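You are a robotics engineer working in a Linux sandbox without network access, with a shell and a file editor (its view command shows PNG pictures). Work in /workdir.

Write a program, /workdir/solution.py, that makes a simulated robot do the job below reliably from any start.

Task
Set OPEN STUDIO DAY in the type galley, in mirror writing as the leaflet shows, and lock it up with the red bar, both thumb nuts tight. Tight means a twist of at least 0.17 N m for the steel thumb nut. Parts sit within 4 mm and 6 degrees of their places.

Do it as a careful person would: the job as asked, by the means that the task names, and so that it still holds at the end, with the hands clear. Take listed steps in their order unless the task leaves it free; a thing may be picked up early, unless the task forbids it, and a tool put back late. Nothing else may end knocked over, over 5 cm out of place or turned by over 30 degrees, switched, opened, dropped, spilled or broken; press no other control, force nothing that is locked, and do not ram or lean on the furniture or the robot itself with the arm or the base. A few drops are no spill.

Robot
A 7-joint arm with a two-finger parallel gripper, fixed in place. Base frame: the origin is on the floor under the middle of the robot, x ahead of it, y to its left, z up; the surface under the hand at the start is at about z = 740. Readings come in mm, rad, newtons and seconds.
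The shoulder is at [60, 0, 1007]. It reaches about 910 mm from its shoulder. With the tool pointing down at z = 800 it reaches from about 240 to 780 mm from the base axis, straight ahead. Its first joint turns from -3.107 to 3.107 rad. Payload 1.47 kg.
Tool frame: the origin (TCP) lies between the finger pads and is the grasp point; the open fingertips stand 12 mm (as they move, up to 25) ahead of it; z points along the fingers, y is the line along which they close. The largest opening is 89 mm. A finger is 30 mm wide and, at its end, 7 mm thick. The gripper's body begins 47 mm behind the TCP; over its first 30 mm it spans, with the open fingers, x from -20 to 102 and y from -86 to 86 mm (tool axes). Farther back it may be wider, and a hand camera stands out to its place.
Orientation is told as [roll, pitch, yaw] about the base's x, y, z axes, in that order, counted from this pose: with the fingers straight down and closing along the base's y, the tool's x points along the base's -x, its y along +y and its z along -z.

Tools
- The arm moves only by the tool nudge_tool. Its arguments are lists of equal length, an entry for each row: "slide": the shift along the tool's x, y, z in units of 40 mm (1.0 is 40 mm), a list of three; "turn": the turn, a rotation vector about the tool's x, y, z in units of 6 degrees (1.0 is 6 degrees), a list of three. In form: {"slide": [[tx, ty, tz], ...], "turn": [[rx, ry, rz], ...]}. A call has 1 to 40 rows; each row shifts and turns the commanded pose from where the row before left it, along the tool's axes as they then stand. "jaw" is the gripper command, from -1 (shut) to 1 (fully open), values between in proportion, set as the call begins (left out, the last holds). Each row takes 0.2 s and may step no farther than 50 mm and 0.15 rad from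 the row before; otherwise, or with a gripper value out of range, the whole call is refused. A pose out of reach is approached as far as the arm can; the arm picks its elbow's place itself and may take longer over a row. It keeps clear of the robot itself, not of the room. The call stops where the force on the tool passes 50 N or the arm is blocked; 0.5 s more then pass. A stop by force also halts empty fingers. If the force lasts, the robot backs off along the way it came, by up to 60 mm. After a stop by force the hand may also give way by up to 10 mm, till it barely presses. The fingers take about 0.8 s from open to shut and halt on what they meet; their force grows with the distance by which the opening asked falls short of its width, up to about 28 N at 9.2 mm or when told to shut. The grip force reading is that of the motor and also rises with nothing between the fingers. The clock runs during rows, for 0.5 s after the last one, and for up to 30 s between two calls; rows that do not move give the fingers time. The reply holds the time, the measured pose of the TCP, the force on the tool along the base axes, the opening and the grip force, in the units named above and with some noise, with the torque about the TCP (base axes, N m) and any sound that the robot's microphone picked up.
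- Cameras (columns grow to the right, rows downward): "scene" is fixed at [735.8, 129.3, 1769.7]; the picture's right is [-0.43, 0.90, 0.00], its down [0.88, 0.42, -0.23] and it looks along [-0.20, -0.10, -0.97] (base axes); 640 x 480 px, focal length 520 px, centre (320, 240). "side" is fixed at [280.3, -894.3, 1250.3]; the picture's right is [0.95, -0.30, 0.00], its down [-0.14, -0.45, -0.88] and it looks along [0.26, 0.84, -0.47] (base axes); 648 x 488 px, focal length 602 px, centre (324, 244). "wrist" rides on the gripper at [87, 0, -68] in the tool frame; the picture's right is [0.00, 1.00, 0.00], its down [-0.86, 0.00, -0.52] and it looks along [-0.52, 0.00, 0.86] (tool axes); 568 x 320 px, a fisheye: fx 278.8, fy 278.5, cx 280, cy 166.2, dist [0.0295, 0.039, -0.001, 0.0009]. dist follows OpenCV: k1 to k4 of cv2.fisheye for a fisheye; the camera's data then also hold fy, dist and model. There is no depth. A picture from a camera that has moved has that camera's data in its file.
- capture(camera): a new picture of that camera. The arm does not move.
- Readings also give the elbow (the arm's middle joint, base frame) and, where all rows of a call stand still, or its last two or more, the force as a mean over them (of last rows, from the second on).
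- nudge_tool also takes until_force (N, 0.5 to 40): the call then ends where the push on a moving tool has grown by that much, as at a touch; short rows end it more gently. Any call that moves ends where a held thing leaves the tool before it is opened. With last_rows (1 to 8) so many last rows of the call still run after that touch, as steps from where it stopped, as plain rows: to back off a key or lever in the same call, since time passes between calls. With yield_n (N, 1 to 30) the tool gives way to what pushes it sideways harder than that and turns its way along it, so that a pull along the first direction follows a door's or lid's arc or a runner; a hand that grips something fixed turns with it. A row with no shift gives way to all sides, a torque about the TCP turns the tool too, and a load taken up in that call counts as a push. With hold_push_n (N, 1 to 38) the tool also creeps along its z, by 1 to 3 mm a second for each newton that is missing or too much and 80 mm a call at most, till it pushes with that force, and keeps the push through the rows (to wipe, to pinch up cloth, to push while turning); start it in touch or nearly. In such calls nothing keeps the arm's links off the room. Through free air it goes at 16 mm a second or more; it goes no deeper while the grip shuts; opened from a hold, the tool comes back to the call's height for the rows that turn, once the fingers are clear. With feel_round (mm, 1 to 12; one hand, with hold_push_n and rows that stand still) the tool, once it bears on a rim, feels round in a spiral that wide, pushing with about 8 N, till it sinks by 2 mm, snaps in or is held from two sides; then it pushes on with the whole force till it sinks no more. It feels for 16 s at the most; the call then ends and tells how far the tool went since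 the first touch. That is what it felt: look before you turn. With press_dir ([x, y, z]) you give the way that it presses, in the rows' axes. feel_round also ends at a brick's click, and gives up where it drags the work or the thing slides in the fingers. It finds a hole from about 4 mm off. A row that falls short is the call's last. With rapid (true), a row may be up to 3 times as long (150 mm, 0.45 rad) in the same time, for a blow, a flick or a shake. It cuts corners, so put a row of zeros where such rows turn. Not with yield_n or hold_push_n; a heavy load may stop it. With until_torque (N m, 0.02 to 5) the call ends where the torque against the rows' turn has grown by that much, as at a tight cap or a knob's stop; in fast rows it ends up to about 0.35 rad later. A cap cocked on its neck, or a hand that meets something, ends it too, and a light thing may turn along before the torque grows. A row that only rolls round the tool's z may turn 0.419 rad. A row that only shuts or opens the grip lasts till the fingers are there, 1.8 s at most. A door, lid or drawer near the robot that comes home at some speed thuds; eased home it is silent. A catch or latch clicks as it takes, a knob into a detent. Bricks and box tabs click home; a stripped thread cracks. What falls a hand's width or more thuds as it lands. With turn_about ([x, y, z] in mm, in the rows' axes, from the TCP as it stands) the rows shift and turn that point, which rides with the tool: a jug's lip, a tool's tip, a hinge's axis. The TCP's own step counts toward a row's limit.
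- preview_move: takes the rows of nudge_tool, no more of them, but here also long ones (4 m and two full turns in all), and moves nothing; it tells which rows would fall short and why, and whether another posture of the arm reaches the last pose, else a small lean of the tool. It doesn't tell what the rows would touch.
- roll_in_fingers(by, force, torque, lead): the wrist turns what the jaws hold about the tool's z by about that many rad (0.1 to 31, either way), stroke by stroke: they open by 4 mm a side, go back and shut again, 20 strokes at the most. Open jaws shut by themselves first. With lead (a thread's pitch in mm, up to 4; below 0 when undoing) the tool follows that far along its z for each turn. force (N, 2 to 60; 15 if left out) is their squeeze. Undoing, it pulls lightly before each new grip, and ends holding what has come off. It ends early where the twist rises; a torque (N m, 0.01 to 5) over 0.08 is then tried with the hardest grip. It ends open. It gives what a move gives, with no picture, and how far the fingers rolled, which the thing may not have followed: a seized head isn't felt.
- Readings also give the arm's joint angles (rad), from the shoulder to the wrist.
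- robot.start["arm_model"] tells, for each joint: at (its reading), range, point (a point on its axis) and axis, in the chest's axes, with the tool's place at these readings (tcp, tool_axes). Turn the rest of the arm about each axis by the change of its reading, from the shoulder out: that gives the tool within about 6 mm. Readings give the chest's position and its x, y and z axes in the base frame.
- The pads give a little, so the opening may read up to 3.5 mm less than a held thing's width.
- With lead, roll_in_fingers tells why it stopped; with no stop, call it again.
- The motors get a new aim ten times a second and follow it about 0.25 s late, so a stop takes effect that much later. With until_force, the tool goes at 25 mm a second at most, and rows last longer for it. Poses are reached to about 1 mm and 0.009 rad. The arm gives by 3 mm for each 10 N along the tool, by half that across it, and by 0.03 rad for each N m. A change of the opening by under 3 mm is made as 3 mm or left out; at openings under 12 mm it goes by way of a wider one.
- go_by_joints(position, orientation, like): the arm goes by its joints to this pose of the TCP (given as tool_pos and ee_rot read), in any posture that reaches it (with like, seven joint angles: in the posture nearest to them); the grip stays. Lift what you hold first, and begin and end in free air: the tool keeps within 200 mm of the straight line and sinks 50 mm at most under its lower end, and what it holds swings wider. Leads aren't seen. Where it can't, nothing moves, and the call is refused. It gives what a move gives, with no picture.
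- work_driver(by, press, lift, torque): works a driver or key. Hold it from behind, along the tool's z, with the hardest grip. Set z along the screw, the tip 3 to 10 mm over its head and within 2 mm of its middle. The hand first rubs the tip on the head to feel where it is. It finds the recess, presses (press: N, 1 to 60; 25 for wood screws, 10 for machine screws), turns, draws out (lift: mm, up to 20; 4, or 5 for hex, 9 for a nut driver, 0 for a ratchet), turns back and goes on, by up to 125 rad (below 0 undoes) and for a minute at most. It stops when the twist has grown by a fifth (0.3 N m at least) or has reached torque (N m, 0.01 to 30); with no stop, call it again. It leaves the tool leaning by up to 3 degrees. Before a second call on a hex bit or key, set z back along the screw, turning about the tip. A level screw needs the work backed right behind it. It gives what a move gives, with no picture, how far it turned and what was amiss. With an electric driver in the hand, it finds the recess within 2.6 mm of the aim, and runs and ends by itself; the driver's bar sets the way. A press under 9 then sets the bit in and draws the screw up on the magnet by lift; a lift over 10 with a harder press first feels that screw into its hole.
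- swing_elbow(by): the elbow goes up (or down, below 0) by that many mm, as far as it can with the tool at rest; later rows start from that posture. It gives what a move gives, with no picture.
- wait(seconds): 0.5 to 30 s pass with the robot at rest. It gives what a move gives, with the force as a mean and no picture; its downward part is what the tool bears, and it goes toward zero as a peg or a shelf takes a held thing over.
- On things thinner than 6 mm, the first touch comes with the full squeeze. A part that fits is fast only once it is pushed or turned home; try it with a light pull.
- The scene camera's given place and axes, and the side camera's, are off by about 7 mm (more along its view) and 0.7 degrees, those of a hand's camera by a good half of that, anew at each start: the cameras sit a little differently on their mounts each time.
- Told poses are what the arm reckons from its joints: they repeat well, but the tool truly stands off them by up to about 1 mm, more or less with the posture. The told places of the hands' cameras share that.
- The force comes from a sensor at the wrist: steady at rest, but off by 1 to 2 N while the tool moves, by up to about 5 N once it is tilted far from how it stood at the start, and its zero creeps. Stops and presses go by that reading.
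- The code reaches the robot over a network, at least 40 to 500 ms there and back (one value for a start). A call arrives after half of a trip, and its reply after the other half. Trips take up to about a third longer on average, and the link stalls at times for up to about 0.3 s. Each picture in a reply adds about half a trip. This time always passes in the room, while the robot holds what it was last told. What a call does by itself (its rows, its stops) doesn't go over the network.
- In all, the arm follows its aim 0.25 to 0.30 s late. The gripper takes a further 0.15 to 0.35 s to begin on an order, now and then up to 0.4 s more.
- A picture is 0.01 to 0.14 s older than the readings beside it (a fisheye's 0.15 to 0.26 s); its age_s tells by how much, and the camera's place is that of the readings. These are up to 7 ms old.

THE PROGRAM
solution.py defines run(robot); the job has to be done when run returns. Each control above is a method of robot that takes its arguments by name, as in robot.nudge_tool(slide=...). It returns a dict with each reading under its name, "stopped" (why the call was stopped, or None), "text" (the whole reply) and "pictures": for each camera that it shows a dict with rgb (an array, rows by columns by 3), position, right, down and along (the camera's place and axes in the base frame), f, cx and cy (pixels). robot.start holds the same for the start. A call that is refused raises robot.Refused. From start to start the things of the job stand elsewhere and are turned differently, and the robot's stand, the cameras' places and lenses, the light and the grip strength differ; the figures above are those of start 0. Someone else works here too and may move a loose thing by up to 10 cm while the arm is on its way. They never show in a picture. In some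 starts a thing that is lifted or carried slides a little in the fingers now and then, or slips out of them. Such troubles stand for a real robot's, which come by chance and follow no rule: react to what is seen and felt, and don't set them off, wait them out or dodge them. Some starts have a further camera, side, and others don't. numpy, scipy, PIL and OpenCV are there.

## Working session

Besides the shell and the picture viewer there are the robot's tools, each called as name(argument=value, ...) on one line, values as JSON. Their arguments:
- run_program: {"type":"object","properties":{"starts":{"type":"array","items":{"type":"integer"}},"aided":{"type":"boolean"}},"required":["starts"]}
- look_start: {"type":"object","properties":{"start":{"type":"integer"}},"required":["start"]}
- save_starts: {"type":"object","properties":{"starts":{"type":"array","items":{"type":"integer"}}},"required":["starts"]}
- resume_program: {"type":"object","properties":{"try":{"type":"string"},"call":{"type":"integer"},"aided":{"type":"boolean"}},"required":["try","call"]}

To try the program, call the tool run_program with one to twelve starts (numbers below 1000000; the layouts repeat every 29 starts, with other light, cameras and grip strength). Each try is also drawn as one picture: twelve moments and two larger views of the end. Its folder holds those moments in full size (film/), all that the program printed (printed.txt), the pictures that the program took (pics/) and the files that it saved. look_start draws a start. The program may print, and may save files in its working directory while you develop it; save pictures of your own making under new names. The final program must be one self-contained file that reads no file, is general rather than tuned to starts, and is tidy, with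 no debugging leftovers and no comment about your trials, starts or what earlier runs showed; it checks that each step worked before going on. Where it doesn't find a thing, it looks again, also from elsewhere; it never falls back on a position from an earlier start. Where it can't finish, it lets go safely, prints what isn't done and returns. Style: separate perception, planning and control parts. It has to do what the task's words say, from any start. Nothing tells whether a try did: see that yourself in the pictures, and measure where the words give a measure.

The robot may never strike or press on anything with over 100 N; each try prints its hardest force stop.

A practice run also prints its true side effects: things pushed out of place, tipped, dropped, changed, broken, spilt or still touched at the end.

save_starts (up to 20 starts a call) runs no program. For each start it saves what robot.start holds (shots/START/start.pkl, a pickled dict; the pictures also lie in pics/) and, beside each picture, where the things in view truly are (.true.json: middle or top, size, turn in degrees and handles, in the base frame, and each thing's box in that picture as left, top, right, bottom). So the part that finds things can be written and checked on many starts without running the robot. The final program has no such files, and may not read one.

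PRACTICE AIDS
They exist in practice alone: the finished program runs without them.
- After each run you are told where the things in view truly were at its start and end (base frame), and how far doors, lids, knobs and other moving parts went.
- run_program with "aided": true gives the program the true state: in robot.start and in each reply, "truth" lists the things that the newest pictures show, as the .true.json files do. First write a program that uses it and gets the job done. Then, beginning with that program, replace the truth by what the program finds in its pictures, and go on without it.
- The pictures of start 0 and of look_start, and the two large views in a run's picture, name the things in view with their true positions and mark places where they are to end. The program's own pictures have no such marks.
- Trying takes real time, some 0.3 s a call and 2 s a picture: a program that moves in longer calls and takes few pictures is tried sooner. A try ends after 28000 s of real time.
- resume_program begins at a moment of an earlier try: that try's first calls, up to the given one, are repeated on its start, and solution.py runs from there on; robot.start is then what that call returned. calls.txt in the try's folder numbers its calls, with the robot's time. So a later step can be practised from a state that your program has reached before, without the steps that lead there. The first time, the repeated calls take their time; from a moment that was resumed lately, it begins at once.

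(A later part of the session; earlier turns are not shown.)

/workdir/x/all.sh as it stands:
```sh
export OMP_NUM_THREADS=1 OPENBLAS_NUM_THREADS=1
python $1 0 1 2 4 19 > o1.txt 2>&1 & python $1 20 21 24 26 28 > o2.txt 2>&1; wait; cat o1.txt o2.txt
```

```bash
cd /workdir/x && time bash all.sh t4.py | cut -c1-520
```

```text
0 True True [-15.3    3.77] table 739.99 mount [ 84.87  -2.08 -66.42] galley [-0.99 -0.02] -0.3 missing {} t 2 54
    red:0.87/1.00/n4 wid:0.83/0.46/n4 nar:0.75/0.62/n4 reg:0.87/1.02/n4 reg:0.82/0.94/n4 Y:0.75/0.16/n4 T:0.67/0.19/n4/t28 U:0.75/0.19/n4 S:0.76/0.35/n4 A:0.77/0.49/n4 D:0.71/0.18/n4 E:0.68/0.39/n4 O:0.75/0.22/n4 P:0.70/0.43/n4 O:0.72/0.21/n4 D:0.73/0.19/n3 N:0.73/0.50/n4 I:0.73/1.00/n4 nut:0.76/1.00/n4 nut:0.75/1.00/n4
1 True True [-0.62 23.03] table 739.12 mount [ 85.25   3.42 -66.2 ] galley [0.96 0.26] -0.3 missing {} t 2 53
    red:0.91/1.00/n4 wid:0.81/0.34/n4 nar:0.88/0.57/n4 reg:0.82/0.96/n4 reg:0.82/1.07/n4 N:0.68/0.38/n3/t18 Y:0.79/0.38/n4 O:0.72/0.14/n4/t16 D:0.74/0.17/n3 U:0.72/0.19/n4/t32 A:0.78/0.39/n3 S:0.79/0.30/n3 P:0.78/0.52/n4 O:0.78/0.20/n4 I:0.73/0.90/n3 D:0.75/0.20/n4 E:0.79/0.41/n4 T:0.79/0.47/n4 nut:0.79/1.00/n4/t2 nut:0.83/1.00/n4
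2 True True [22.   -2.89] table 740.06 mount [ 83.77  -5.19 -66.3 ] galley [-0.36 -0.66] 0.3 missing {} t 2 51
    red:0.87/1.00/n4 wid:0.79/0.18/n4 nar:0.67/0.88/n4 reg:0.87/1.03/n4 reg:0.83/1.11/n4 A:0.74/0.33/n3 Y:0.78/0.34/n4 T:0.72/0.28/n4/t17 O:0.66/0.15/n4 U:0.72/0.23/n4 O:0.73/0.13/n4 S:0.81/0.37/n3 P:0.77/0.44/n4 N:0.70/0.44/n4 D:0.73/0.20/n3 D:0.62/0.07/n4 E:0.71/0.57/n4 I:0.68/0.80/n3 nut:0.51/1.00/n4/t90 nut:0.72/1.00/n4
4 True True [ -2.68 -16.05] table 740.71 mount [ 87.47  -1.89 -67.9 ] galley [-0.27  0.69] 0.1 missing {} t 2 52
    red:0.95/1.00/n4 wid:0.87/0.40/n4 nar:0.85/0.62/n4 reg:0.90/0.70/n4 reg:0.88/0.96/n4/t6 Y:0.76/0.26/n3/t21 P:0.72/0.32/n3/t25 S:0.79/0.36/n3 T:0.78/0.38/n4 O:0.73/0.11/n4 U:0.69/0.26/n4 E:0.79/0.37/n4 O:0.80/0.23/n4 A:0.83/0.48/n4 D:0.76/0.15/n4 D:0.76/0.19/n4 N:0.79/0.48/n4 I:0.76/0.97/n3 nut:0.70/1.00/n4/t90 nut:0.86/1.00/n4
19 True True [-12.24  -7.74] table 740.07 mount [ 89.65   0.63 -67.73] galley [-1.1  -0.14] -0.2 missing {} t 2 52
    red:0.93/1.00/n4 wid:0.87/0.40/n4 nar:0.82/0.56/n4 reg:0.79/1.02/n4/t90 reg:0.84/0.92/n4 U:0.65/0.14/n4/t23 A:0.81/0.32/n4 T:0.74/0.37/n4 S:0.81/0.37/n4 O:0.70/0.15/n4 Y:0.82/0.41/n4 O:0.79/0.26/n4 E:0.75/0.50/n4 N:0.77/0.55/n4 D:0.72/0.15/n3 D:0.72/0.18/n4 P:0.77/0.45/n4 I:0.68/0.83/n3 nut:0.81/1.00/n3 nut:0.85/1.00/n4
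20 True True [-17.05   0.25] table 740.55 mount [ 87.61  -1.39 -69.97] galley [-0.51  0.44] 0.3 missing {} t 2 57
    red:0.88/1.00/n4 wid:0.87/0.38/n4 nar:0.83/0.89/n4 reg:0.83/1.03/n4 reg:0.94/0.93/n4 I:0.76/0.37/n4/t90 T:0.76/0.38/n4 N:0.69/0.40/n4/t17 P:0.76/0.32/n4 Y:0.84/0.39/n4 S:0.75/0.33/n3 U:0.75/0.28/n4 D:0.73/0.17/n4 O:0.73/0.26/n4 O:0.82/0.23/n4 A:0.79/0.42/n4 D:0.77/0.20/n3 E:0.77/0.50/n4 nut:0.67/1.00/n4/t66 nut:0.79/1.00/n4
21 True True [-17.76  -5.02] table 740.43 mount [ 83.94   2.29 -66.83] galley [-0.17  0.37] 0.3 missing {} t 2 52
    red:0.83/1.00/n4 wid:0.86/0.40/n4 nar:0.86/0.82/n4 reg:0.89/0.93/n4/t10 reg:0.83/0.86/n4 D:0.63/-0.11/n4/t90 T:0.78/0.29/n4 Y:0.81/0.35/n4 O:0.76/0.13/n4 U:0.73/0.30/n4 A:0.76/0.40/n3 D:0.71/0.21/n3 O:0.73/0.19/n4 S:0.76/0.32/n3 N:0.77/0.53/n4 E:0.75/0.40/n4 P:0.74/0.38/n3 I:0.75/0.96/n3 nut:0.78/1.00/n3 nut:0.86/1.00/n4
24 True True [ 1.07 21.86] table 740.38 mount [ 86.22   1.78 -69.99] galley [-1.17  0.49] 0.1 missing {} t 2 55
    red:0.91/1.00/n4 wid:0.87/0.39/n4 nar:0.79/0.52/n4 reg:0.75/1.07/n4/t90 reg:0.83/0.82/n4 T:0.67/0.37/n4 S:0.72/0.32/n3 U:0.66/0.24/n4 A:0.63/0.29/n4 P:0.80/0.49/n4 D:0.64/0.12/n3 O:0.74/0.23/n4 O:0.66/0.16/n4 Y:0.76/0.39/n4 D:0.76/0.21/n4 N:0.65/0.45/n4 E:0.69/0.49/n4 I:0.64/0.64/n4 nut:0.63/1.00/n3/t90 nut:0.74/1.00/n3
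26 True True [ -3.87 -11.94] table 740.11 mount [ 85.76  -0.39 -64.37] galley [-1.49  0.69] 0.1 missing {} t 2 51
    red:0.88/1.00/n4 wid:0.86/0.40/n4 nar:0.89/0.85/n4 reg:0.85/1.03/n4 reg:0.76/0.85/n4 E:0.81/0.06/n4/t90 T:0.81/0.39/n4 A:0.83/0.47/n4 Y:0.83/0.39/n4 O:0.77/0.17/n4/t22 U:0.74/0.22/n4 O:0.79/0.15/n4 P:0.79/0.47/n4 S:0.79/0.38/n4 D:0.80/0.18/n3 D:0.79/0.17/n4 N:0.73/0.53/n4 I:0.66/0.75/n3 nut:0.88/1.00/n4 nut:0.81/1.00/n4
28 True True [-5.61 11.04] table 740.56 mount [ 82.07  -2.92 -65.69] galley [-0.26 -0.03] -0.2 missing {} t 2 51
    red:0.89/1.00/n4 wid:0.90/0.40/n4 nar:0.86/0.49/n4 reg:0.89/0.88/n4 reg:0.87/0.82/n4 S:0.64/0.13/n3/t24 T:0.73/0.38/n4 P:0.78/0.44/n3 D:0.77/0.13/n3 Y:0.85/0.37/n4 O:0.75/0.21/n4/t17 O:0.75/0.15/n4 N:0.73/0.40/n4 I:0.80/0.72/n4 U:0.78/0.21/n4 A:0.78/0.46/n4 D:0.75/0.16/n4/t0 E:0.78/0.47/n4 nut:0.70/1.00/n4/t180 nut:0.84/1.00/n4
real	4m26.252s
user	8m42.524s
sys	0m1.400s
```

```bash
cd /workdir && ls && wc -l src/*.py x/dbg.py && cat build.sh
```

```text
build.sh
data
mont.py
pics
runs
shots
solution.py
src
start0
v
x
    26 src/00_head.py
    96 src/10_geometry.py
   182 src/20_solids.py
   175 src/25_things.py
   153 src/30_views.py
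   143 src/32_fitting.py
   139 src/34_search.py
   418 src/36_bench.py
    80 src/40_kinematics.py
    56 src/42_clearance.py
    65 src/44_grips.py
   306 src/46_planner.py
   127 src/50_arm.py
   154 src/52_scout.py
   297 src/54_hand.py
   146 src/56_job.py
    55 x/dbg.py
  2618 total
cd /workdir; cat src/*.py x/dbg.py $1 > solution.py; python -m pyflakes solution.py 2>/dev/null | head; python -c "import ast;ast.parse(open('solution.py').read())"
```

```bash
cd /workdir && bash build.sh && cat src/00_head.py src/10_geometry.py src/20_solids.py src/25_things.py
```

```text
"""Set OPEN STUDIO DAY in the type galley and lock it up with the red bar.

Lengths are in mm, angles in rad, forces in N, all in the robot's base frame
unless a name says otherwise.
"""

import collections
import functools
import itertools
import math
from dataclasses import dataclass, field

import cv2
import numpy as np
from scipy.optimize import linear_sum_assignment
from scipy.spatial.transform import Rotation


class Setback(Exception):
    """A step did not go as meant. The job looks again, round the place if one is given, and retries."""

    def __init__(self, why, place=None):
        super().__init__(why)
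        self.place = place


# =============================================================================
# Geometry
# =============================================================================

X, Y, Z = np.eye(3)
POINTING_DOWN = np.diag([-1.0, 1.0, -1.0])
QUARTER_TURNS = np.rint(Rotation.create_group("O").as_matrix())


def unit(v):
    v = np.asarray(v, float)
    return v / np.maximum(np.linalg.norm(v, axis=-1, keepdims=True), 1e-12)


def dot(a, b):
    return np.einsum("...i,...i->...", a, b)


def length(v):
    return float(np.linalg.norm(v))


def wrap(angle):
    return (angle + math.pi) % math.tau - math.pi


def rotation(vector):
    return cv2.Rodrigues(np.asarray(vector, float))[0]


def rotation_vector(matrix):
    return Rotation.from_matrix(matrix).as_rotvec()


def rotation_between(a, b):
    """The shortest rotation that takes direction a to direction b."""
    axis = np.cross(a, b)
    if length(axis) < 1e-9 and np.dot(a, b) < 0:
        return rotation(unit(np.cross(a, X if abs(a[0]) < 0.9 else Y)) * math.pi)
    return rotation(unit(axis) * math.atan2(length(axis), np.dot(a, b)))


def angle_between(a, b):
    return math.acos(np.clip(np.dot(unit(a), unit(b)), -1, 1))


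def bearing(v):
    return math.atan2(v[1], v[0])


def heading(angle):
    return np.array([math.cos(angle), math.sin(angle), 0.0])


class Pose:
    """A rigid placement: axes R (as columns) and origin p."""

    def __init__(self, R=None, p=(0, 0, 0)):
        self.R = np.eye(3) if R is None else np.array(R, float)
        self.p = np.array(p, float)

    def __matmul__(self, other):
        return Pose(self.R @ other.R, self.R @ other.p + self.p)

    def __call__(self, points):
        return np.asarray(points, float) @ self.R.T + self.p

    def inverse(self):
        return Pose(self.R.T, -self.R.T @ self.p)

    def local(self, points):
        return (np.asarray(points, float) - self.p) @ self.R

    def shifted(self, by):
        return Pose(self.R, self.p + by)

    def turned(self, vector, about=None):
        about = self.p if about is None else about
        turn = rotation(vector)
        return Pose(turn @ self.R, about + turn @ (self.p - about))

    def distance(self, other):
        """Separation from another pose, as (mm, rad)."""
        return length(self.p - other.p), length(rotation_vector(self.R.T @ other.R))


def tool_axes(yaw, lean=(0, 0, 0)):
    """Tool axes turned by yaw from the rest pose, then leant by a level rotation vector."""
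    return rotation(lean) @ rotation(Z * yaw) @ POINTING_DOWN


def yaw_and_lean(axes):
    lean = rotation_between(-Z, axes[:, 2])
    return bearing((lean.T @ axes @ POINTING_DOWN)[:, 0]), rotation_vector(lean)


# =============================================================================
# Solid models: what a thing looks like from any side
# =============================================================================

PLAIN, WOOD, INK, BROWN, RED, BRASS, MAT, STEEL, DARK, PAPER, PRINT = MATERIALS = range(11)

EDGE = np.dtype([("point", float, 3), ("along", float, 3), ("face", float, 3), ("other", float, 3),
                 ("margin", float), ("material", int), ("weight", float)])


def edge_samples(points, face, inward, other, material, margin=0.0, weight=1.0):
    """Points on a border of a face. They show where both `face` and `other` face the eye."""
    samples = np.zeros(len(points), EDGE)
    samples["point"], samples["face"], samples["other"] = points, face, other
    samples["along"] = np.cross(face, inward)
    samples["margin"], samples["material"], samples["weight"] = margin, material, weight
    return samples


def corner_samples(points, a, b, material, crease=0.5):
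    """A right-angled edge between faces a and b: as the outline of either, or as a crease."""
    return [edge_samples(points, a, -b, -b, material), edge_samples(points, b, -a, -a, material),
            edge_samples(points, a, -b, b, PLAIN, 0.15, crease)]


def spaced(low, high, spacing):
    count = max(2, round((high - low) / spacing))
    return low + (high - low) * (np.arange(count) + 0.5) / count


def ring(count):
    angles = np.arange(count) * math.tau / count
    return np.stack([np.cos(angles), np.sin(angles), np.zeros(count)], 1)


class Block:
    def __init__(self, low, high, material=PLAIN):
        self.low, self.high = np.minimum(low, high) * 1.0, np.maximum(low, high) * 1.0
        self.material = material

    def edges(self, spacing):
        found, axes = [], np.eye(3)
        for i, j, k in ((0, 1, 2), (1, 2, 0), (2, 0, 1)):
            line = np.outer(spaced(self.low[i], self.high[i], spacing), axes[i])
            for a, b in itertools.product((axes[j], -axes[j]), (axes[k], -axes[k])):
                corner = np.where(a + b > 0, self.high, self.low) * np.abs(a + b)
                found += corner_samples(corner + line, a, b, self.material)
        return found

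    def span(self, origin, ray):
        """Where rays enter and leave the bounding box."""
        a, b = (self.low - origin) / ray, (self.high - origin) / ray
        near, far = np.minimum(a, b), np.maximum(a, b)
        return (np.maximum(np.maximum(near[:, 0], near[:, 1]), np.maximum(near[:, 2], 0)),
                np.minimum(np.minimum(far[:, 0], far[:, 1]), far[:, 2]))

    def trace(self, origin, ray):
        enter, leave = self.span(origin, ray)
        return np.where(enter < leave, enter, np.inf)


class Drum(Block):
    """An upright cylinder."""

    def __init__(self, x, y, radius, bottom, top, material=PLAIN):
        super().__init__([x - radius, y - radius, bottom], [x + radius, y + radius, top], material)
        self.centre, self.radius = np.array([x, y, 0.0]), radius

    def edges(self, spacing):
        found, out = [], ring(max(8, round(math.tau * self.radius / spacing)))
        for z, cap in ((self.low[2], -Z), (self.high[2], Z)):
            rim = self.centre + out * self.radius + z * Z
            found += corner_samples(rim, cap, out, self.material, crease=1.0)
        out = ring(32)
        before, after = (out @ rotation(Z * side * math.pi / 32) for side in (1, -1))
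        for z in spaced(self.low[2], self.high[2], spacing):
            side, onward = self.centre + out * self.radius + z * Z, np.cross(Z, out)
            found += [edge_samples(side, after, onward, -before, self.material),
                      edge_samples(side, before, -onward, -after, self.material)]
        return found

    def trace(self, origin, ray):
        enter, leave = self.span(origin, ray)
        flat, offset = ray[:, :2], (origin - self.centre)[..., :2]
        a, b = dot(flat, flat), dot(flat, offset)
        root = np.sqrt(np.maximum(b * b - a * (dot(offset, offset) - self.radius ** 2), 0))
        enter, leave = np.maximum(enter, (-b - root) / a), np.minimum(leave, (-b + root) / a)
        return np.where(enter < leave, enter, np.inf)


class Bore(Drum):
    """A hole right through a part, which shows as a dark disc at either end."""

    def __init__(self, x, radius, depth):
        super().__init__(x, 0, radius, -depth / 2 - 0.05, depth / 2 + 0.05, DARK)

    def edges(self, spacing):
        out = ring(14)
        return [edge_samples(self.centre + out * self.radius + z * Z, cap, -out, cap, DARK, 0.25, 1.5)
                for z, cap in ((self.low[2], -Z), (self.high[2], Z))]


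class Relief(Block):
    """A raised letter face. Its outlines run with the ink on their left."""

    CELL, CELLS = 0.25, 200

    def __init__(self, outlines, bottom, top):
        corners = np.vstack(outlines)
        super().__init__(np.r_[corners.min(0), bottom], np.r_[corners.max(0), top], INK)
        self.outlines = outlines
        self.mask = np.zeros((self.CELLS, self.CELLS), np.uint8)
        cells = [np.int32((line / self.CELL + self.CELLS / 2 - 0.5) * 16) for line in outlines]
        cv2.fillPoly(self.mask, cells, 1, shift=4)

    def edges(self, spacing):
        found = []
        for line in self.outlines:
            line = np.c_[line, np.zeros(len(line))]
            sides = np.roll(line, -1, 0) - line
            ends = np.cumsum(np.linalg.norm(sides, axis=1))
            at = spaced(0, ends[-1], spacing)
            side = np.searchsorted(ends, at)
            way = unit(sides[side])
            points, out = (line + sides)[side] - way * (ends[side] - at)[:, None], np.cross(way, Z)
            found += [edge_samples(points + self.high[2] * Z, Z, -out, -out, INK),
                      edge_samples(points + self.low[2] * Z, out, Z, Z, INK)]
        return found

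    def trace(self, origin, ray):
        enter, leave = self.span(origin, ray)
        hit, inside = np.full(len(enter), np.inf), np.nonzero(enter < leave)[0]
        origin = np.broadcast_to(origin, ray.shape)[inside, :2]
        for share in (0.98, 0.66, 0.33, 0.02):
            depth = enter[inside] + (leave - enter)[inside] * share
            cell = np.int32((origin + ray[inside, :2] * depth[:, None]) / self.CELL + self.CELLS / 2)
            hit[inside] = np.where(self.mask[cell[:, 1], cell[:, 0]], depth, hit[inside])
        return hit


class Shape:
    """A rigid thing made of solids; `spacing` is that of the marks by which it is recognised."""

    def __init__(self, name, solids, spacing=3.5):
        self.name, self.solids, self.spacing = name, solids, spacing
        self.material = solids[0].material
        self.low = np.min([solid.low for solid in solids], 0)
        self.high = np.max([solid.high for solid in solids], 0)
        self.size = self.high - self.low
        self.corners = np.array(list(itertools.product(*zip(self.low, self.high))))
        self.radius = float(np.linalg.norm(self.corners, axis=1).max())

    def edges(self):
        return np.concatenate([edge for solid in self.solids for edge in solid.edges(self.spacing)])

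    def probes(self):
        """Points spread over the telling parts of the surface: places, normals and materials."""
        origins, rays = [], []
        for i, j, k in ((0, 1, 2), (1, 2, 0), (2, 0, 1)):
            grid = np.meshgrid(*(spaced(self.low[n], self.high[n], 1.2 * self.spacing) for n in (j, k)))
            for start, way in ((self.low[i] - 1, 1), (self.high[i] + 1, -1)):
                origin = np.zeros((grid[0].size, 3))
                origin[:, i], origin[:, j], origin[:, k] = start, grid[0].ravel(), grid[1].ravel()
                origins.append(origin)
                rays.append(np.tile(np.eye(3)[i] * way, (len(origin), 1)))
        origins, rays = np.vstack(origins), np.vstack(rays)
        depth, material = self.trace(origins, rays)
        hit = material != PLAIN
        return origins[hit] + rays[hit] * depth[hit, None], -rays[hit], material[hit]

    def trace(self, origin, ray):
        """Distance to the first hit and its material, for rays in the thing's own axes."""
        depth, material, ray = np.inf, PLAIN, ray + 1e-9
        for solid in self.solids:
            hit = solid.trace(origin, ray)
            material = np.where(hit < depth, solid.material, material)
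            depth = np.minimum(depth, hit)
        return depth, material


# =============================================================================
# The things of the job
# =============================================================================

LETTER_LENGTH, LETTER_HEIGHT, RELIEF_DEPTH = 40.0, 23.0, 3.0
LETTER_WIDTHS = {"O": 31.9, "P": 26.6, "E": 24.1, "N": 33.0, "S": 28.0, "T": 25.7, "U": 29.0,
                 "D": 30.0, "I": 14.0, "A": 33.9, "Y": 30.7}

# The mirrored faces as outlines of corners (x, y), or (x, y, radius) where they are rounded.
GLYPHS = {
    "O": [[(13.8, -17.8, 10.4), (13.8, 17.8, 10.4), (-13.8, 17.8, 10.4), (-13.8, -17.8, 10.4)],
          [(7.5, 11.4, 4), (7.5, -11.4, 4), (-7.5, -11.4, 4), (-7.5, 11.4, 4)]],
    "P": [[(11.3, -17.8), (11.3, 17.8), (-11.3, 17.8, 10.4), (-11.3, -5, 10.4), (5, -5), (5, -17.8)],
          [(5, 11.4), (5, 1.3), (-5, 1.3, 4), (-5, 11.4, 4)]],
    "E": [[(10, -17.8), (10, 17.8), (-10, 17.8), (-10, 11.4), (3.7, 11.4), (3.7, 3.2), (-6.3, 3.2),
           (-6.3, -3.2), (3.7, -3.2), (3.7, -11.4), (-10, -11.4), (-10, -17.8)]],
    "N": [[(14.3, -17.8), (14.3, 17.8), (7, 17.8), (-7.8, -6.2), (-7.8, 17.8), (-14.3, 17.8),
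           (-14.3, -17.8), (-7, -17.8), (7.8, 6.2), (7.8, -17.8)]],
    "S": [[(11.9, -7.6), (5.6, -7.6), (5.6, -11.4, 3.7), (-5.6, -11.4, 4), (-5.6, -3.2, 4),
           (11.9, -3.2, 10.4), (11.9, 17.8, 10.4), (-11.9, 17.8, 10.1), (-11.9, 7.6), (-5.6, 7.6),
           (-5.6, 11.4, 3.7), (5.6, 11.4, 4), (5.6, 3.2, 4), (-11.9, 3.2, 10.4),
           (-11.9, -17.8, 10.4), (11.9, -17.8, 10.1)]],
    "T": [[(3.2, -17.8), (3.2, 11.4), (10.7, 11.4), (10.7, 17.8), (-10.7, 17.8), (-10.7, 11.4),
           (-3.2, 11.4), (-3.2, -17.8)]],
    "U": [[(12.5, -17.8, 10.4), (12.5, 17.8), (6.2, 17.8), (6.2, -11.4, 4), (-6.2, -11.4, 4),
           (-6.2, 17.8), (-12.5, 17.8), (-12.5, -17.8, 10.4)]],
    "D": [[(12.9, -17.8), (12.9, 17.8), (-12.9, 17.8, 10.4), (-12.9, -17.8, 10.4)],
          [(6.6, 11.4), (6.6, -11.4), (-6.6, -11.4, 4), (-6.6, 11.4, 4)]],
    "I": [[(3.7, -17.8), (3.7, 17.8), (-3.7, 17.8), (-3.7, -17.8)]],
    "A": [[(14.8, -17.8), (4.3, 17.8), (-4.3, 17.8), (-14.8, -17.8), (-8.5, -17.8), (-6.4, -10.7),
           (6.4, -10.7), (8.5, -17.8)], [(0, 10), (4.7, -5.2), (-4.7, -5.2)]],
    "Y": [[(3.2, -17.8), (3.2, -2.9), (13.2, 17.8), (6.2, 17.8), (0, 4.2), (-6.2, 17.8),
           (-13.2, 17.8), (-3.2, -2.9), (-3.2, -17.8)]],
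}

# The galley's frame lies on its bed: x to the right wall, y to the head wall.
BED_THICKNESS, WALL_HEIGHT, INNER_HALF_WIDTH, HEAD_WALL = 6.0, 12.0, 80.5, 83.0
STUD_X, STUD_Y, STUD_HEIGHT = 95.0, -74.0, 20.0
NUT_RADIUS, NUT_HEIGHT, NUT_HEAD = 12.4, 19.6, 10.8
NOMINAL_TABLE, MAT_THICKNESS = 740.0, 9.0
LEAFLET_LEAN = math.radians(60)


def outline(corners):
    points = []
    for i, (x, y, *radius) in enumerate(corners):
        if not radius:
            points.append((x, y))
            continue
        back, on = (unit(np.subtract(corners[j % len(corners)][:2], (x, y))) for j in (i - 1, i + 1))
        points += [(x, y) + radius[0] * (back * (1 - math.sin(turn)) + on * (1 - math.cos(turn)))
                   for turn in np.linspace(0, math.pi / 2, 7)]
    return np.array(points, float)


def letter(name):
    half = np.array([LETTER_WIDTHS[name], LETTER_LENGTH, LETTER_HEIGHT]) / 2
    face = Relief([outline(line) for line in GLYPHS[name]], half[2] - RELIEF_DEPTH, half[2])
    return Shape(name, [Block(-half, half - RELIEF_DEPTH * Z, WOOD), face])


def block(name, size, material, spacing=4.0, bores=()):
    return Shape(name, [Block(np.divide(size, -2), np.divide(size, 2), material), *bores], spacing)


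def thumb_nut():
    top = NUT_HEIGHT / 2
    solids = [Drum(0, 0, NUT_RADIUS, top - NUT_HEAD, top, STEEL), Drum(0, 0, 7.4, -top, top - NUT_HEAD, STEEL)]
    return Shape("nut", [*solids, Bore(0, 3.0, NUT_HEIGHT)], 2.5)


def type_galley():
    solids = [Block([-92.2, HEAD_WALL, 0], [92.2, 94.4, WALL_HEIGHT], BRASS),
              Block([-110, -94.1, -BED_THICKNESS], [110, 94.1, -0.6])]
    for side in (1, -1):
        solids += [Block([side * INNER_HALF_WIDTH, -62, 0], [side * 92.2, HEAD_WALL, WALL_HEIGHT], BRASS),
                   Drum(side * STUD_X, STUD_Y, 2.3, 0, STUD_HEIGHT)]
    return Shape("galley", solids, spacing=6.0)


def leaflet():
    """The card with its two rows of five pictures; its frame lies on the middle of its foot."""
    solids = [Block([-210, 0, -1], [210, 297, 0], PAPER)]
    solids += [Block([x - 30, y - 25, 0], [x + 30, y + 25, 0.1], PRINT)
               for x in np.linspace(-161, 161, 5) for y in (65, 195)]
    return Shape("leaflet", solids, spacing=10.0)


LETTERS = [letter(name) for name in GLYPHS]
NARROW_QUAD = block("narrow quad", (42.0, LETTER_LENGTH, 15.5), BROWN)
WIDE_QUAD = block("wide quad", (63.1, LETTER_LENGTH, 15.5), BROWN)
REGLET = block("reglet", (157.9, 12.5, 15.5), BROWN)
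BAR = block("red bar", (213.8, 20.0, 13.6), RED, 5.0, [Bore(x, 3.45, 13.6) for x in (STUD_X, -STUD_X)])
NUT, GALLEY, LEAFLET = thumb_nut(), type_galley(), leaflet()
BOARD = block("mat", (280.0, 304.0, MAT_THICKNESS), MAT, spacing=14.0)
SHAPES = {shape.name: shape for shape in (*LETTERS, NARROW_QUAD, WIDE_QUAD, REGLET, BAR, NUT)}

# The forme from the head down; each line runs from the right wall to the left one.
FORME = [[*"OPEN", "narrow quad"], ["reglet"], [*"STUDIO"], ["reglet"], [*"DAY", "wide quad"]]


@dataclass(eq=False)
class Slot:
    """Where a part is to end: its middle in the galley's frame, and the line that it belongs to."""
    shape: Shape
    place: np.ndarray
    line: int
    ends_line: bool = True


def slots():
    """All places, in the order of the leaflet."""
    back = HEAD_WALL
    for line, names in enumerate(FORME):
        shapes = [SHAPES[name] for name in names]
        right = sum(shape.size[0] for shape in shapes) / 2
        for shape in shapes:
            yield Slot(shape, [right, back, 0] + shape.size * [-0.5, -0.5, 0.5], line, shape is shapes[-1])
            right -= shape.size[0]
        back -= shapes[0].size[1]
    yield Slot(BAR, np.array([0, STUD_Y, BAR.high[2]]), len(FORME))
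    for x in (STUD_X, -STUD_X):
        yield Slot(NUT, np.array([x, STUD_Y, BAR.size[2] + NUT.high[2]]), len(FORME) + 1)


SLOTS = list(slots())
STOCK = [slot.shape.name for slot in SLOTS]


def symmetries(shape):
    """The half turns that leave a part looking the same, the null turn first."""
    turns = [np.eye(3), np.diag([-1.0, -1, 1]), np.diag([1.0, -1, -1]), np.diag([-1.0, 1, -1])]
    if shape in LETTERS:
        return turns[:2] if shape.name in "OSNI" else turns[:1]
    return turns[:2] if shape is NUT else turns


FULL_OPENING, FINGER_HALF_WIDTH = 89.0, 15.5


def fingertip(opening):
    """How far the fingertips stand ahead of the TCP; the fingers swing on 55 mm links."""
    return math.sqrt(55 ** 2 - (opening / 2 - 8.5) ** 2) - 29.7


def finger_blocks(opening, profile, spread=0.0):
    """Mirrored blocks from rows of half width, reach outward, and front and back behind the tip."""
    tip, inner = fingertip(opening), opening / 2
    return [Block([-across, side * inner, tip - back], [across, side * (inner + spread + out), tip - front], DARK)
            for across, out, front, back in profile for side in (1, -1)]


def fingers(opening):
    """The fingers as the hand's camera sees them."""
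    profile = [(16.3, 6.8, 3.5, 38), (14, 4, 1, 38), (8.1, 13.8, 12.3, 50), (19, 16, 42, 100), (19, 32, 54, 100)]
    return Shape("fingers", finger_blocks(opening, profile))


def finger_marks(opening):
    """The fingertips' outer edges, by which the camera is tied to the tool."""
    marks = Shape("finger marks", finger_blocks(opening, [(16.3, 6.8, 3.5, 38)]), spacing=1.2)
    x, y, z = marks.edges["point"].T
    outer = (x > 16) & (np.abs(y) > opening / 2 + 2.5) & (z > fingertip(opening) - 22)
    marks.edges = marks.edges[outer & (marks.edges["margin"] == 0)]
    return marks


def hand(opening=0.0, spread=0.0):
    """The room that the hand takes while each finger moves between an opening and `spread` farther out."""
    profile = [(15.5, 7.2, 0, 20), (15.5, 14.2, 7, 46), (22, 28, 42, 80), (22, 46, 52, 80)]
    housing = [Block([-23, -48, -80], [43, 48, -44]), Block([-45, -58, -230], [45, 58, -74]),
               Block([-68, -28, -138], [-35, 28, -77]), Block([40, -25, -98], [107, 25, -44])]
    return Shape("hand", finger_blocks(opening, profile, spread) + housing)
```

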